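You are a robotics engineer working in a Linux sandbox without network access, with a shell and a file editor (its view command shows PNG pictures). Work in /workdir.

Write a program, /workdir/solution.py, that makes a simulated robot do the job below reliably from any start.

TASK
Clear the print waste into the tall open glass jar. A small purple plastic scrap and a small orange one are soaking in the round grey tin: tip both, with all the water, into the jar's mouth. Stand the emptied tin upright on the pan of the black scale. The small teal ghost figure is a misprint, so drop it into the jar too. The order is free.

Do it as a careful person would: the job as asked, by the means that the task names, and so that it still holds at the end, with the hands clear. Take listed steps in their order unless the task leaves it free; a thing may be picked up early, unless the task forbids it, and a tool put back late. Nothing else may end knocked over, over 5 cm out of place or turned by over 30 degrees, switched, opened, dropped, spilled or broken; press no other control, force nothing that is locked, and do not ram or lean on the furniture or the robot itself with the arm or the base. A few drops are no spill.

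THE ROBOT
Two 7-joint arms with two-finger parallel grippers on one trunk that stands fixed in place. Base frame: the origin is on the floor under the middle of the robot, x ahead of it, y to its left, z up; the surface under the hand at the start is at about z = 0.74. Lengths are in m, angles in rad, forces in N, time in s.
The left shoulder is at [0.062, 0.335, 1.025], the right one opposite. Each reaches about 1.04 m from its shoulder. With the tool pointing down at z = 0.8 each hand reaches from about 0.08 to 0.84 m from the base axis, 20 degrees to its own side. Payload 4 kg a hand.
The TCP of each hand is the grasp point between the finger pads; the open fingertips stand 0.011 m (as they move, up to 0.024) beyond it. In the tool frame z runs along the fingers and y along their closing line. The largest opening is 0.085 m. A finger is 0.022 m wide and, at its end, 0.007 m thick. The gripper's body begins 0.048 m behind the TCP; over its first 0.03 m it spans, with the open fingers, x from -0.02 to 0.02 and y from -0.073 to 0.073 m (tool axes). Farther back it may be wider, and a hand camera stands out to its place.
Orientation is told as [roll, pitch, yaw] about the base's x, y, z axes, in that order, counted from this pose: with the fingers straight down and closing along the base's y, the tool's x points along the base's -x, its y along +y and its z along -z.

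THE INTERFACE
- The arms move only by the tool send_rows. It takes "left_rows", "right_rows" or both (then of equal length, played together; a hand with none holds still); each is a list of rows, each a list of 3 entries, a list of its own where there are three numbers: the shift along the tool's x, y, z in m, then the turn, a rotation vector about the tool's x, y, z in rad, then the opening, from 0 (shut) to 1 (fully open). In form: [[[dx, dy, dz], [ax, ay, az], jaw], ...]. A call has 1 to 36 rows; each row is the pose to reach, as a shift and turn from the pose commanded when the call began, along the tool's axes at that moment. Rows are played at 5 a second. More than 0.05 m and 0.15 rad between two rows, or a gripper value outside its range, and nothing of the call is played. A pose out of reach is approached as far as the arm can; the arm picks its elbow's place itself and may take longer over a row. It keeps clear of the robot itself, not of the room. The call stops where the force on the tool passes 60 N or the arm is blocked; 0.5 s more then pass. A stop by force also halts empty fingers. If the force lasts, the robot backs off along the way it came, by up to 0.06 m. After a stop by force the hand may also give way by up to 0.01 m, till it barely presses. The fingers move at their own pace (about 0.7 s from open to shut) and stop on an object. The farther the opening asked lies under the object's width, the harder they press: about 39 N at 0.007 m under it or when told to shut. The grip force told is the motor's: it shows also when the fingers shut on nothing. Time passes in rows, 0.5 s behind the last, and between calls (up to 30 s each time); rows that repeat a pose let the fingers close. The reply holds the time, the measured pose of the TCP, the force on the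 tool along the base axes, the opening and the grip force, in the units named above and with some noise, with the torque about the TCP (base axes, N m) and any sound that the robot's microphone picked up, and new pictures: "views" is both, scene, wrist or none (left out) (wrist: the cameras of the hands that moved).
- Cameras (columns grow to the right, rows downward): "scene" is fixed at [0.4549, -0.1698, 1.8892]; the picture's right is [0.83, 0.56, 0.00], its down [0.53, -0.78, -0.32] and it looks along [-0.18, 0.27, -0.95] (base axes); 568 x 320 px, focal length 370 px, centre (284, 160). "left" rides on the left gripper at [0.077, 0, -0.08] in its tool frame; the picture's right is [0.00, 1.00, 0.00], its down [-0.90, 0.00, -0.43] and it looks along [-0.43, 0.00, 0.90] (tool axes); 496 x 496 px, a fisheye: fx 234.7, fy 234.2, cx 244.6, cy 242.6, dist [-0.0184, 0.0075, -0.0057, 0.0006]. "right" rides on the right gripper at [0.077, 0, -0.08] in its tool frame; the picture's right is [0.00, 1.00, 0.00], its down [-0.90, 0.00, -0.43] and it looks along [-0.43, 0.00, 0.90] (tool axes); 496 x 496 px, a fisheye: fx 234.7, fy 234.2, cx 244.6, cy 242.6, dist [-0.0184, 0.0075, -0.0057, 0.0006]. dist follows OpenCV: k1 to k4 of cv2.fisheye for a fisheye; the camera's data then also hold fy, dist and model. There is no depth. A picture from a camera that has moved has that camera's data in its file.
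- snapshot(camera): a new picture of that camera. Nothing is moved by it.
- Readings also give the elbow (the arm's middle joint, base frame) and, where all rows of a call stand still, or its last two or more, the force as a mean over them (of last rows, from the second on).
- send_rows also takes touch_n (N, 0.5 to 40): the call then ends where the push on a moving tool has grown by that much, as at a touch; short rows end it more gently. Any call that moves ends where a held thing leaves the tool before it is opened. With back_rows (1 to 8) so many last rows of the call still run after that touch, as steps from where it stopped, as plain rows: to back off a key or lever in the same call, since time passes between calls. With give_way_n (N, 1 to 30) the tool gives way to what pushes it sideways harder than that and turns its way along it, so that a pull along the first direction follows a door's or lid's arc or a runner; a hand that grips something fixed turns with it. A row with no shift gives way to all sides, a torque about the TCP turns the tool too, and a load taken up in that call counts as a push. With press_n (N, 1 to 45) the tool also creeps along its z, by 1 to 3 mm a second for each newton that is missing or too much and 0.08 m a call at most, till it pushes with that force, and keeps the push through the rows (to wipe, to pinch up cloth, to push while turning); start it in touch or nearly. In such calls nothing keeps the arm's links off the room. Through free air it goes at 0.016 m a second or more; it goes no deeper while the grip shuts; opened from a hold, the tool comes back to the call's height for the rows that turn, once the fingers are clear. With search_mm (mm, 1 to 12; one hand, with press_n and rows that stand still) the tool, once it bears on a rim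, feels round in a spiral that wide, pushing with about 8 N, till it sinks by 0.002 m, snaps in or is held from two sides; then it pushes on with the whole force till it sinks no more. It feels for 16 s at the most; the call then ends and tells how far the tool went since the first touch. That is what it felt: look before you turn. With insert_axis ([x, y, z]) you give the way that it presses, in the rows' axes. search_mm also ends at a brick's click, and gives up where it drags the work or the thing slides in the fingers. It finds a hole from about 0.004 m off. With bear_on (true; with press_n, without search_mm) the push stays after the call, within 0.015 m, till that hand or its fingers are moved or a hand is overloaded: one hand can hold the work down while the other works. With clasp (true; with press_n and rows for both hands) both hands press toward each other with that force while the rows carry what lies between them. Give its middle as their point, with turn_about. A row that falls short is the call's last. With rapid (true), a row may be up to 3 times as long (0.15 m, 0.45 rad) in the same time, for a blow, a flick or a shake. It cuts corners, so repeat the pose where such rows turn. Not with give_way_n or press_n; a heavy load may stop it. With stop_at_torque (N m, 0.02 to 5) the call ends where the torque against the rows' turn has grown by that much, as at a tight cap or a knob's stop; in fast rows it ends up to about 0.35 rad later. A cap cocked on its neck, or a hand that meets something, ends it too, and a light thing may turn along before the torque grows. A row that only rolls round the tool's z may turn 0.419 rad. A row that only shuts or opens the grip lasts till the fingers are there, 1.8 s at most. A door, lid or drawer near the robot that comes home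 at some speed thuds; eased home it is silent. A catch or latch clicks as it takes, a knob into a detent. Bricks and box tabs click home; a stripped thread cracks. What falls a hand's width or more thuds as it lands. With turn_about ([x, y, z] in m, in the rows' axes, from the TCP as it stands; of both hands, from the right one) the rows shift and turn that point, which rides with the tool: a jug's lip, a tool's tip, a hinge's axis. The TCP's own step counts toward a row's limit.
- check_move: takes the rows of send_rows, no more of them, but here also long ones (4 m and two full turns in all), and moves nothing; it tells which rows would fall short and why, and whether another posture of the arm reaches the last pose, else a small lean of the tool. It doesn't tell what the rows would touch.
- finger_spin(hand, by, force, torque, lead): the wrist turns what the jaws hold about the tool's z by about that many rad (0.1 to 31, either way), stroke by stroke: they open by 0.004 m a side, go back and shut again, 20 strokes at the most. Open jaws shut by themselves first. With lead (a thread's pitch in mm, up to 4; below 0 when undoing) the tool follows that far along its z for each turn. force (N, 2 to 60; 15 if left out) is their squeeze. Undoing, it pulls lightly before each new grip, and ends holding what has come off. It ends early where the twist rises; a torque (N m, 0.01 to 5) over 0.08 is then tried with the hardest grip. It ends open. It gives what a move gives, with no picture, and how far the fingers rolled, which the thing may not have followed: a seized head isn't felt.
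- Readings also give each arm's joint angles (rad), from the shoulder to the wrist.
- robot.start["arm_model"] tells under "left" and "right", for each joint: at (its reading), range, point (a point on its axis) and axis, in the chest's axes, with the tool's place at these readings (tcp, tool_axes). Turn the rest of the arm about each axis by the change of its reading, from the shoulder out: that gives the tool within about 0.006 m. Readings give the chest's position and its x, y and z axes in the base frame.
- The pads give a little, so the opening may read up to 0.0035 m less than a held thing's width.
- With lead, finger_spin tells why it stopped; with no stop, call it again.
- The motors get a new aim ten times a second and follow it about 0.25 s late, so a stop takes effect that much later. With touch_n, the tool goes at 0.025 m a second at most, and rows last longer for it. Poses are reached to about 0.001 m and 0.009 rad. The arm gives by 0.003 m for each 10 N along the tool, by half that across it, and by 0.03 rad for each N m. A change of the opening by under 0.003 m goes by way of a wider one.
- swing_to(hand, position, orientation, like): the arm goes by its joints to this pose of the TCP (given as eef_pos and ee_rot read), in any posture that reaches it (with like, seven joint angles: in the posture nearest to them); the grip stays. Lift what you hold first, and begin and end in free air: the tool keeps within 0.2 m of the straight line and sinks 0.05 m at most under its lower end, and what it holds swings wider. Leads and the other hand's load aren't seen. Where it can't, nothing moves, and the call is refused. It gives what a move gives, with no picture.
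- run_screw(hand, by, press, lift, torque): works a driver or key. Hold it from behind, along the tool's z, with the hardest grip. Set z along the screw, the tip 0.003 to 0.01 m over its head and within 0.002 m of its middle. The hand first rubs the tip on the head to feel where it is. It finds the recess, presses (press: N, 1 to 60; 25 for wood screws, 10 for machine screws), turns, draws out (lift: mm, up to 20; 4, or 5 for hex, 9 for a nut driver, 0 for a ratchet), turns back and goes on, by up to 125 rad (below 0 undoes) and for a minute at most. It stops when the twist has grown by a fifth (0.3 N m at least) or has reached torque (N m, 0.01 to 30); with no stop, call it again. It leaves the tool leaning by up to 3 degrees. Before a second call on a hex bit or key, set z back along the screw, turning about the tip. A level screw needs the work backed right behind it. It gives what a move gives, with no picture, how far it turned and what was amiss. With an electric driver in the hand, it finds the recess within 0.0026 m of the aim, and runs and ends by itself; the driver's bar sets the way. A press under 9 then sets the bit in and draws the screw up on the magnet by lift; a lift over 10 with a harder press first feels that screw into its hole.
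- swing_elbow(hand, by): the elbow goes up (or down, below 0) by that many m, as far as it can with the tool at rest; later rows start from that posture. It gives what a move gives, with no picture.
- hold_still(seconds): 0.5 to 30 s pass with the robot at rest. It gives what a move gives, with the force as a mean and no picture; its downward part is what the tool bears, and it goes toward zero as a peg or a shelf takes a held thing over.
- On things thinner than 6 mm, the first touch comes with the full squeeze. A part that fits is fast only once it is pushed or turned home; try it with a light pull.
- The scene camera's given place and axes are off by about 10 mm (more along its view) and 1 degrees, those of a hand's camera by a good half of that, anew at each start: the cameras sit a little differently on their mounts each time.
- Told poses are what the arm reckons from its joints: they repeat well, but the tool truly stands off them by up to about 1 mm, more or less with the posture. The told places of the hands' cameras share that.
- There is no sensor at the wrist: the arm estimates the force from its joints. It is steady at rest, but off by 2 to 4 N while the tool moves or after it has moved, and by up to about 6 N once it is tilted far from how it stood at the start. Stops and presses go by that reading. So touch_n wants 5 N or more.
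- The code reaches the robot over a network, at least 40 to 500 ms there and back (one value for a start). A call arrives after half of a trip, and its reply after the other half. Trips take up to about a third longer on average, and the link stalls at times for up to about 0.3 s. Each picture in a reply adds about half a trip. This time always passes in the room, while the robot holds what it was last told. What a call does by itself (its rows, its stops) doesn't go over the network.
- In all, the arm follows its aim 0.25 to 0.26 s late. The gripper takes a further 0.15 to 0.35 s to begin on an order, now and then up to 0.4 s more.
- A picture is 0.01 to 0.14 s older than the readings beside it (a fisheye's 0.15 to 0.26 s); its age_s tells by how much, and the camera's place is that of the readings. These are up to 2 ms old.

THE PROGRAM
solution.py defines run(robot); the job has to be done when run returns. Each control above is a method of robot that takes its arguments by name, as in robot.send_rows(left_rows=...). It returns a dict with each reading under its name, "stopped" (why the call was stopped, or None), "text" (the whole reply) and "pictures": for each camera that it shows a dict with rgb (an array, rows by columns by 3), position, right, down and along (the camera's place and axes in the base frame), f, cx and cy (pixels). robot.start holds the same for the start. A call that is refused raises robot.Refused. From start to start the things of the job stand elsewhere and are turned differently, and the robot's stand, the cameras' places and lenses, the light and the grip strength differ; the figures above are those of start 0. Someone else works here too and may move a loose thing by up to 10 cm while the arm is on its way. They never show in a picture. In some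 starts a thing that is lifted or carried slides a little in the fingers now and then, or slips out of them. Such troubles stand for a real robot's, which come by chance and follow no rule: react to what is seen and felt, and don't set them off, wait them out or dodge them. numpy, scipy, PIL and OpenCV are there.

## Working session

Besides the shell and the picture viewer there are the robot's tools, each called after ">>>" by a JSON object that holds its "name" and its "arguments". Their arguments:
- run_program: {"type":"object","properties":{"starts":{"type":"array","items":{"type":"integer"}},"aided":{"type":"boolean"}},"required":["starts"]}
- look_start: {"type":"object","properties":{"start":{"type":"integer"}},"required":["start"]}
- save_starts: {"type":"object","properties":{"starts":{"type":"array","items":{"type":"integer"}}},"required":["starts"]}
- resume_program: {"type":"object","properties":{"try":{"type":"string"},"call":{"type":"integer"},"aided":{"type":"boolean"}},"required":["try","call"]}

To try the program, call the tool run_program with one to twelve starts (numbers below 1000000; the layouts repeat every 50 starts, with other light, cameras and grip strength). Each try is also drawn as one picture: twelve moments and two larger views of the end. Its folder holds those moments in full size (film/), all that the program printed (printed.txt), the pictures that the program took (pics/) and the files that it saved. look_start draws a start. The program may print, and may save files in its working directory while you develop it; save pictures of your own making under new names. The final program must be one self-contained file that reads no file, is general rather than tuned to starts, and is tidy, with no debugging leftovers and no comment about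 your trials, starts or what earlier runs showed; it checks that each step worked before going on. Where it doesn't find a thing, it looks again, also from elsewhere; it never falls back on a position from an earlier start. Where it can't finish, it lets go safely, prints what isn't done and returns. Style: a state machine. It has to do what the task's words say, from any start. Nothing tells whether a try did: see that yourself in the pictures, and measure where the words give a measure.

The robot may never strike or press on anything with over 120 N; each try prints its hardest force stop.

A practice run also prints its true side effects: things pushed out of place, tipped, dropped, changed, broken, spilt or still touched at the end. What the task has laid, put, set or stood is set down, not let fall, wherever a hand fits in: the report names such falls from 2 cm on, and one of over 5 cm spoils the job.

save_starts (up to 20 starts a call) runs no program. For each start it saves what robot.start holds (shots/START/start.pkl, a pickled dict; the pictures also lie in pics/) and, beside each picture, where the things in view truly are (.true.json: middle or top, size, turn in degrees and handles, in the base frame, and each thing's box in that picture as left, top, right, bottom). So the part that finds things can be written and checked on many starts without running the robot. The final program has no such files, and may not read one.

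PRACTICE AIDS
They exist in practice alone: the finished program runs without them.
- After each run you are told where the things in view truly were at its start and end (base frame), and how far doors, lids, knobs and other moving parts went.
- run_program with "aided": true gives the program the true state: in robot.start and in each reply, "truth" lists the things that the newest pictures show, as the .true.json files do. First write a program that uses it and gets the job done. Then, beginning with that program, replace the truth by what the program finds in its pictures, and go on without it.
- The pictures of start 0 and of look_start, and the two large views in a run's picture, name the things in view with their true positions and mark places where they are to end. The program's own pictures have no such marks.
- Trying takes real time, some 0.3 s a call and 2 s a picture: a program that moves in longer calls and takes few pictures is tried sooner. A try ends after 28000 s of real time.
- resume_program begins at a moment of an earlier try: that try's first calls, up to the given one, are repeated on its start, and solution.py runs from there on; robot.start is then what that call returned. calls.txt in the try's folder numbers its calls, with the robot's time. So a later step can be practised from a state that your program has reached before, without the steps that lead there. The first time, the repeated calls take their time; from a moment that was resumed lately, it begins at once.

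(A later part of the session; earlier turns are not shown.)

View /workdir/v/a.png

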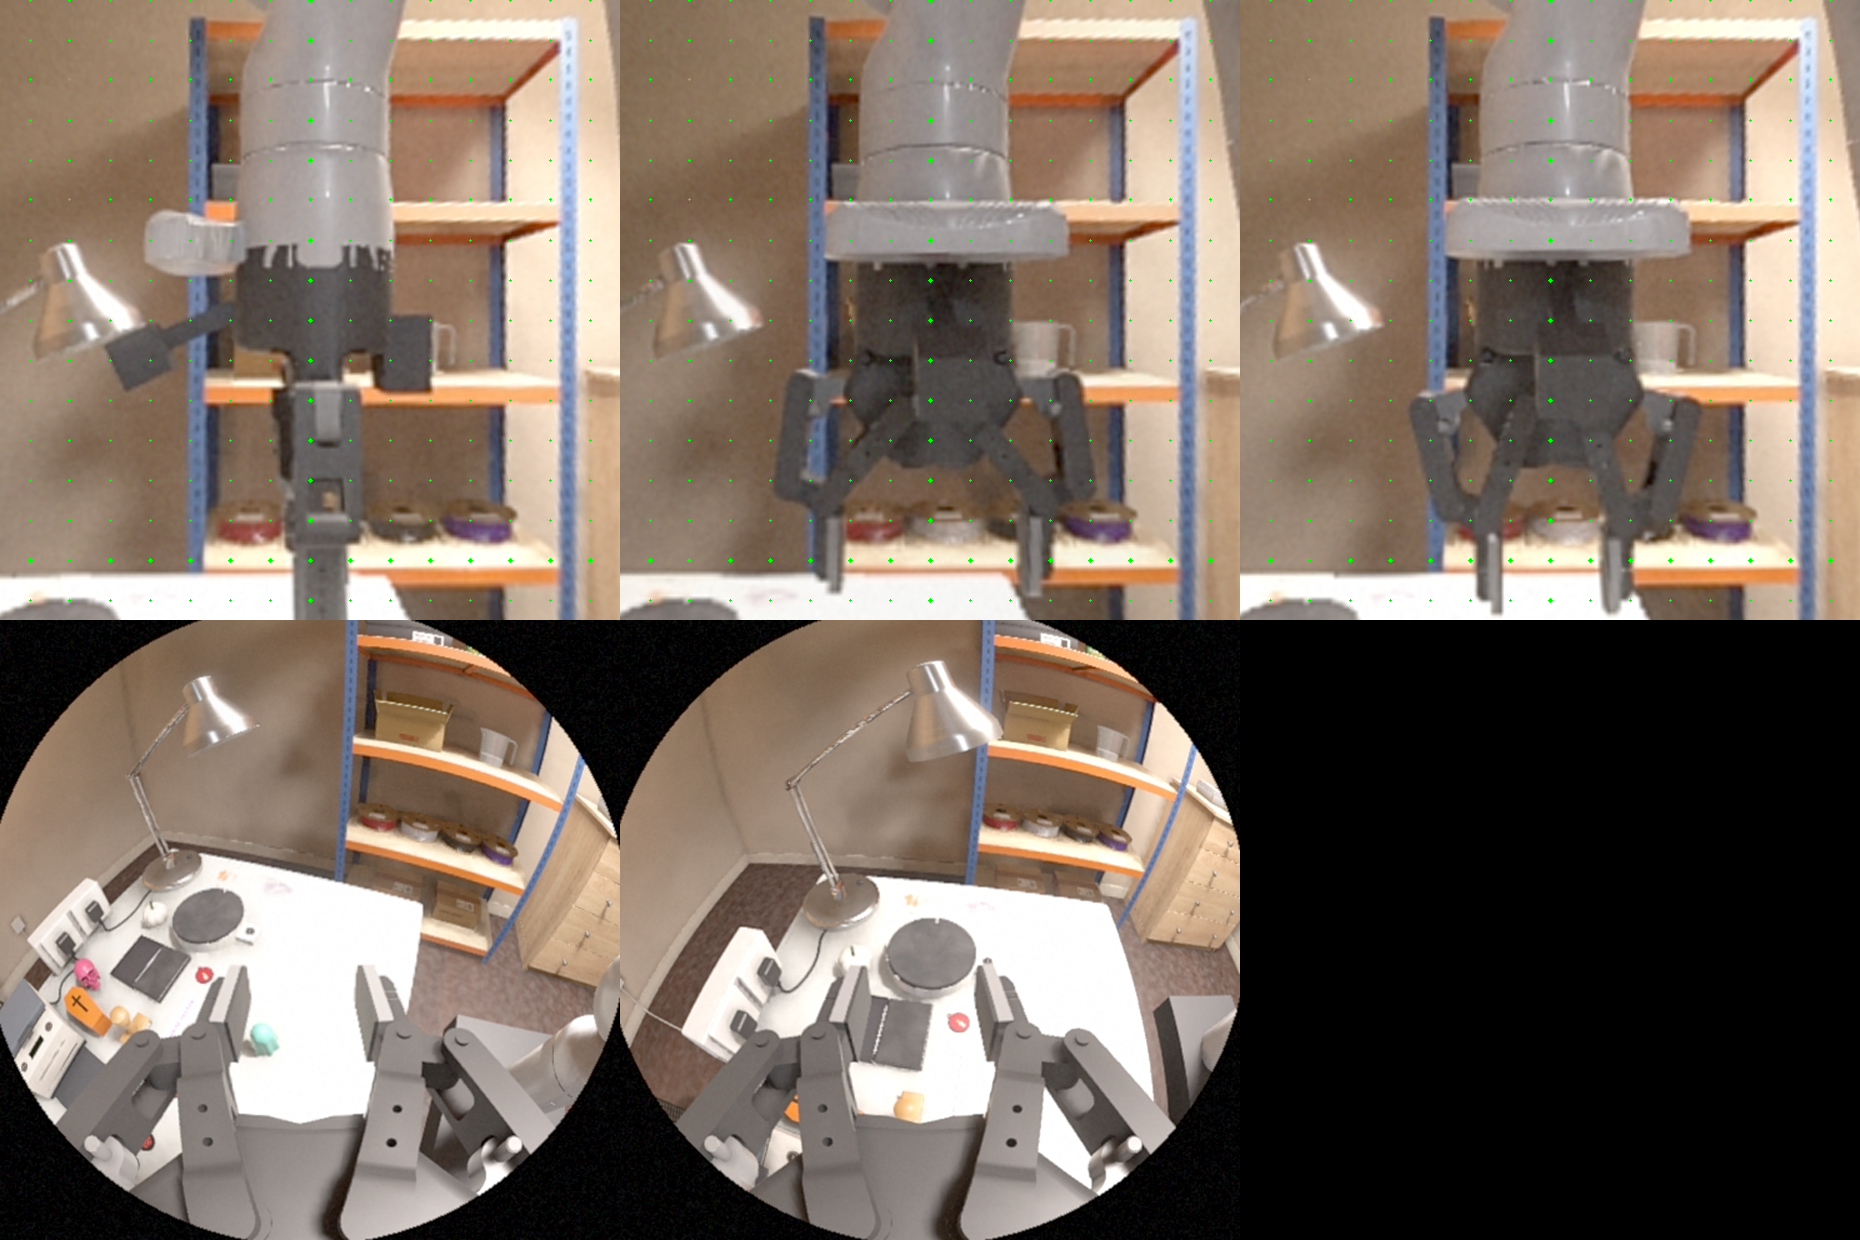

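```bash
cd /workdir; cat > aided.py <<'E'
import numpy as np, cv2, pickle
from scipy.spatial.transform import Rotation as Rot
R0=np.diag([-1.,1.,-1.])
def rot_of(rpy): return Rot.from_euler('xyz',rpy).as_matrix()@R0
def rpy_of(R): return Rot.from_matrix(R@R0).as_euler('xyz')
def aim(heading,lean):
    c,s=np.cos(heading),np.sin(heading)
    z=np.array([c*np.sin(lean),s*np.sin(lean),-np.cos(lean)])
    x=np.array([c*np.cos(lean),s*np.cos(lean),np.sin(lean)])
    return np.column_stack([x,np.cross(z,x),z])
CAM=np.array([0.077,0,-0.08])
LOG=open('log.txt','w');DATA=[]
def log(*a): print(*a,file=LOG);LOG.flush()
class Arm:
    def __init__(s,robot):
        s.robot=robot;s.r=robot.start;s.jaw=1.0;s.h=np.pi;s.l=0;s.T={};s.upd(robot.start)
        DATA.append(dict(tag='start',pic=robot.start['pictures']['right'],truth=dict(s.T),r={k:v for k,v in s.r.items() if k!='pictures'}))
    def upd(s,r):
        for t in r.get('truth',[]):
            n=t['name']
            if n=='small ghost figurine':
                if 'pan' in s.T and min(np.hypot(*(np.array(t['centre'][:2])-s.T['pan']['top'][:2]-o)) for o in([-0.069,-0.113],[0.073,-0.115]))<0.004: continue
                s.T['ghost']=t
            for k,m in(('tin','scrap tin'),('jar','glass storage jar'),('pan','postal scale pan')):
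                if n==m: s.T[k]=t
        s.T['scraps']=[t['centre'] for t in r.get('truth',[]) if 'support' in t['name']]
    def at(s,k): return np.array(s.T[k].get('centre',s.T[k].get('top')))
    @property
    def p(s): return np.array(s.r['right_eef_pos'])
    @property
    def R(s): return rot_of(s.r['right_ee_rot'])
    def look(s,tag):
        r=s.robot.snapshot(camera='right');s.upd(r)
        DATA.append(dict(tag=tag,pic=r['pictures']['right'],truth=dict(s.T),r={k:v for k,v in s.r.items() if k!='pictures'}))
    def play(s,tag,poses,jaw=None,**kw):
        if jaw is not None: s.jaw=jaw
        for i in range(0,len(poses),36):
            p,R=s.p,s.R
            rows=[[list(R.T@(q[:3]-p)),list(Rot.from_matrix(R.T@aim(*q[3:])).as_rotvec()),s.jaw] for q in poses[i:i+36]]
            r=s.r=s.robot.send_rows(right_rows=rows,**kw);s.upd(r)
            if r['stopped']: break
        s.h,s.l=poses[-1][3:]
        err=np.linalg.norm(s.p-poses[-1][:3]);ea=Rot.from_matrix(s.R.T@aim(s.h,s.l)).magnitude()
        o=''
        for k in('ghost','tin','jar','pan'):
            if k not in s.T: continue
            d=s.R.T@(s.at(k)-s.p)
            if np.linalg.norm(d)<0.035 and k in('ghost','tin'): o+=f" {k}@hand {np.round(d*1000).astype(int)} t{s.T[k].get('tilt')}"
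            else:
                w=(tuple(s.at(k).tolist()),s.T[k].get('tilt'))
                if getattr(s,'w'+k,None)!=w: o+=f' {k} {w}'
                setattr(s,'w'+k,w)
        log(tag,r['time'],r['stopped'] or '',r.get('heard',''),'SHORT %.3f %.2f'%(err,ea) if err>0.004 or ea>0.03 else '',r['right_opening'],r['right_grasp_force'],np.round(r['right_joint angles'],1).tolist(),o)
        return r
    def go(s,tag,p,h=None,l=None,step=0.035,turn=0.12,jaw=None,**kw):
        a=np.r_[s.p,s.h,s.l];b=np.r_[p,s.h if h is None else h,s.l if l is None else l]
        n=max(1,int(np.ceil(max(np.linalg.norm((b-a)[:3])/step,np.linalg.norm((b-a)[3:])/turn))))
        return s.play(tag,[a+(b-a)*t for t in np.arange(1,n+1)/n]+[b],jaw,**kw)
    def cam(s,tag,c,h,l):
        s.go(tag,np.array(c)-aim(h,l)@CAM,h,l);s.look(tag)
def radial(p): return np.arctan2(p[1]+0.335,p[0]-0.06)
def run(robot):
    try: job(robot)
    finally: pickle.dump(DATA,open('data.pkl','wb'))
def job(robot):
    A=Arm(robot)
    R=rot_of(robot.start['left_ee_rot']);d=R.T@(np.array([0.33,0.62,1.15])-robot.start['left_eef_pos'])
    robot.send_rows(left_rows=[[list(d*t),[0,0,-1.4*t],1.0] for t in np.linspace(0,1,16)[1:]])
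    A.cam('s1',[0.48,-0.12,1.12],1.6,0.7)
    A.cam('s2',[0.52,0.17,1.15],0.4,0.3)
    A.cam('s3',[0.48,-0.2,1.1],-0.6,0.1)
    for attempt in range(4):
        for k in range(3):
            g=A.at('ghost');jar=A.at('jar');tin=A.at('tin')
            l=-0.25 if np.hypot(g[0]-0.06,g[1]+0.335)<0.29 else 0
            h=radial(g)
            if np.linalg.norm((g-tin)[:2])<0.1: h=(np.arctan2(*(g-tin)[1::-1])+0.8)%np.pi-0.8
            if np.linalg.norm((g-jar)[:2])<0.2: h=(np.arctan2(*(g-jar)[1::-1])+2.4)%(2*np.pi)-2.4;h=np.clip(h,-1.8,3.2)
            A.cam('gtop',[g[0],g[1],1.05],h,0)
            A.go('gpre',np.r_[g[:2],0.772]-aim(h,l)[:,2]*0.07,h,l,jaw=0.8);A.look('gpre')
            if np.linalg.norm(A.at('ghost')-g)<0.004: break
            A.go('gup',np.r_[A.p[:2],0.97])
        A.go('gdown',np.r_[g[:2],0.768],step=0.012);A.look('gat')
        A.go('gshut',A.p,jaw=0)
        if A.go('glift',np.r_[g[:2],0.975],step=0.02)['stopped']:
            A.go('gup',np.r_[A.p[:2],0.99],jaw=1);A.look('glost');continue
        jar=A.at('jar');h=radial(jar)
        A.cam('gjar',[jar[0],jar[1],1.09],h,0.2)
        if A.r['stopped']:
            A.go('gup',np.r_[A.p[:2],1.0],jaw=1);A.look('glost');continue
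        for k in range(2):
            jar=A.at('jar')
            A.go('gover',np.r_[jar[:2],0.965],h,0);A.look('gover')
            if np.linalg.norm(A.at('jar')-jar)<0.004: break
        A.go('gin',np.r_[jar[:2],0.91],step=0.012)
        A.go('gopen',A.p,jaw=0.65)
        A.go('gout',np.r_[jar[:2],0.97])
        A.jaw=1;A.cam('jtop',[jar[0],jar[1],1.09],h,0.4)
        if np.linalg.norm((A.at('ghost')-jar)[:2])<0.04: break
    al=np.radians(45)
    for k in range(3):
        tin=A.at('tin');jar=A.at('jar')
        h=np.clip(np.arctan2(*(jar-tin)[1::-1]),1.3,2.2)
        Rg=aim(h,al);pg=np.r_[tin[:2],0.768]
        A.cam('ttop',[tin[0],tin[1],1.07],h,al*0.7)
        A.go('tpre0',pg-Rg[:,2]*0.07+[0,0,0.1],h,al)
        A.go('tpre',pg-Rg[:,2]*0.07);A.look('tpre')
        if np.linalg.norm(A.at('tin')-tin)<0.003: break
        A.go('tup',np.r_[A.p[:2],0.97])
    A.go('tat',pg,step=0.01);A.look('tat')
    A.go('tshut',A.p,jaw=0);A.look('tshut')
    def lipof():
        return A.R.T@(A.at('tin')-A.p)+aim(0,al).T@[0.037,0,0.025]
    if A.go('tlift',pg+[0,0,0.2],step=0.015)['stopped']: A.look('tlost');return
    A.look('tlift')
    def pour(h,t):
        q=np.array([jar[0]-0.012*np.cos(h),jar[1]-0.012*np.sin(h),0.904+0.02+0.05*max(0,np.cos(t))])
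        return np.r_[q-aim(h,al-t)@lip,h,al-t]
    t1=np.radians(25)
    for k in range(2):
        jar=A.at('jar');lip=lipof();hp=radial(jar)-np.radians(110)
        q=pour(hp,t1)
        if A.go('tover',q[:3],*q[3:],step=0.015,turn=0.09)['stopped']: A.look('tlost');return
        A.look('tover')
        if np.linalg.norm(A.at('jar')-jar)<0.004: break
    for a,b in((25,45),(45,70),(70,100),(100,132)):
        lip=lipof()
        if A.play('pour%d'%b,[pour(hp,t) for t in np.radians(np.linspace(a,b,14)[1:])])['stopped']: A.look('tlost');return
        A.look('pour%d'%b)
    A.play('back',[pour(hp,t) for t in np.radians(np.linspace(132,25,16)[1:])])
    pan=A.at('pan');hs=radial(pan)
    A.go('yaw',np.r_[A.p[:2],1.0],hs,0.5);A.look('sfar')
    A.go('pan',np.r_[pan[:2]-0.12*np.array([np.cos(hs),np.sin(hs)]),0.97],hs,al);A.look('snear')
    pan=A.at('pan')
    A.go('pan',np.r_[pan[:2],0.97]);A.go('pan',np.r_[pan[:2],0.81],step=0.02);A.look('sover')
    A.go('touch',np.r_[pan[:2],0.765],step=0.003,touch_n=6);log(A.p,A.r['right_contact_force'],A.at('tin'))
    A.go('open',A.p,jaw=1);A.look('sopen')
    A.go('out',A.p-A.R[:,2]*0.07,step=0.01);A.look('sout')
    A.go('up',np.r_[A.p[:2],0.98]);A.look('sup')
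    A.cam('jend',[jar[0],jar[1],1.06],radial(jar),0.4);log(A.T['scraps'])
E
cp aided.py solution.py
```

```text
(no output)
```

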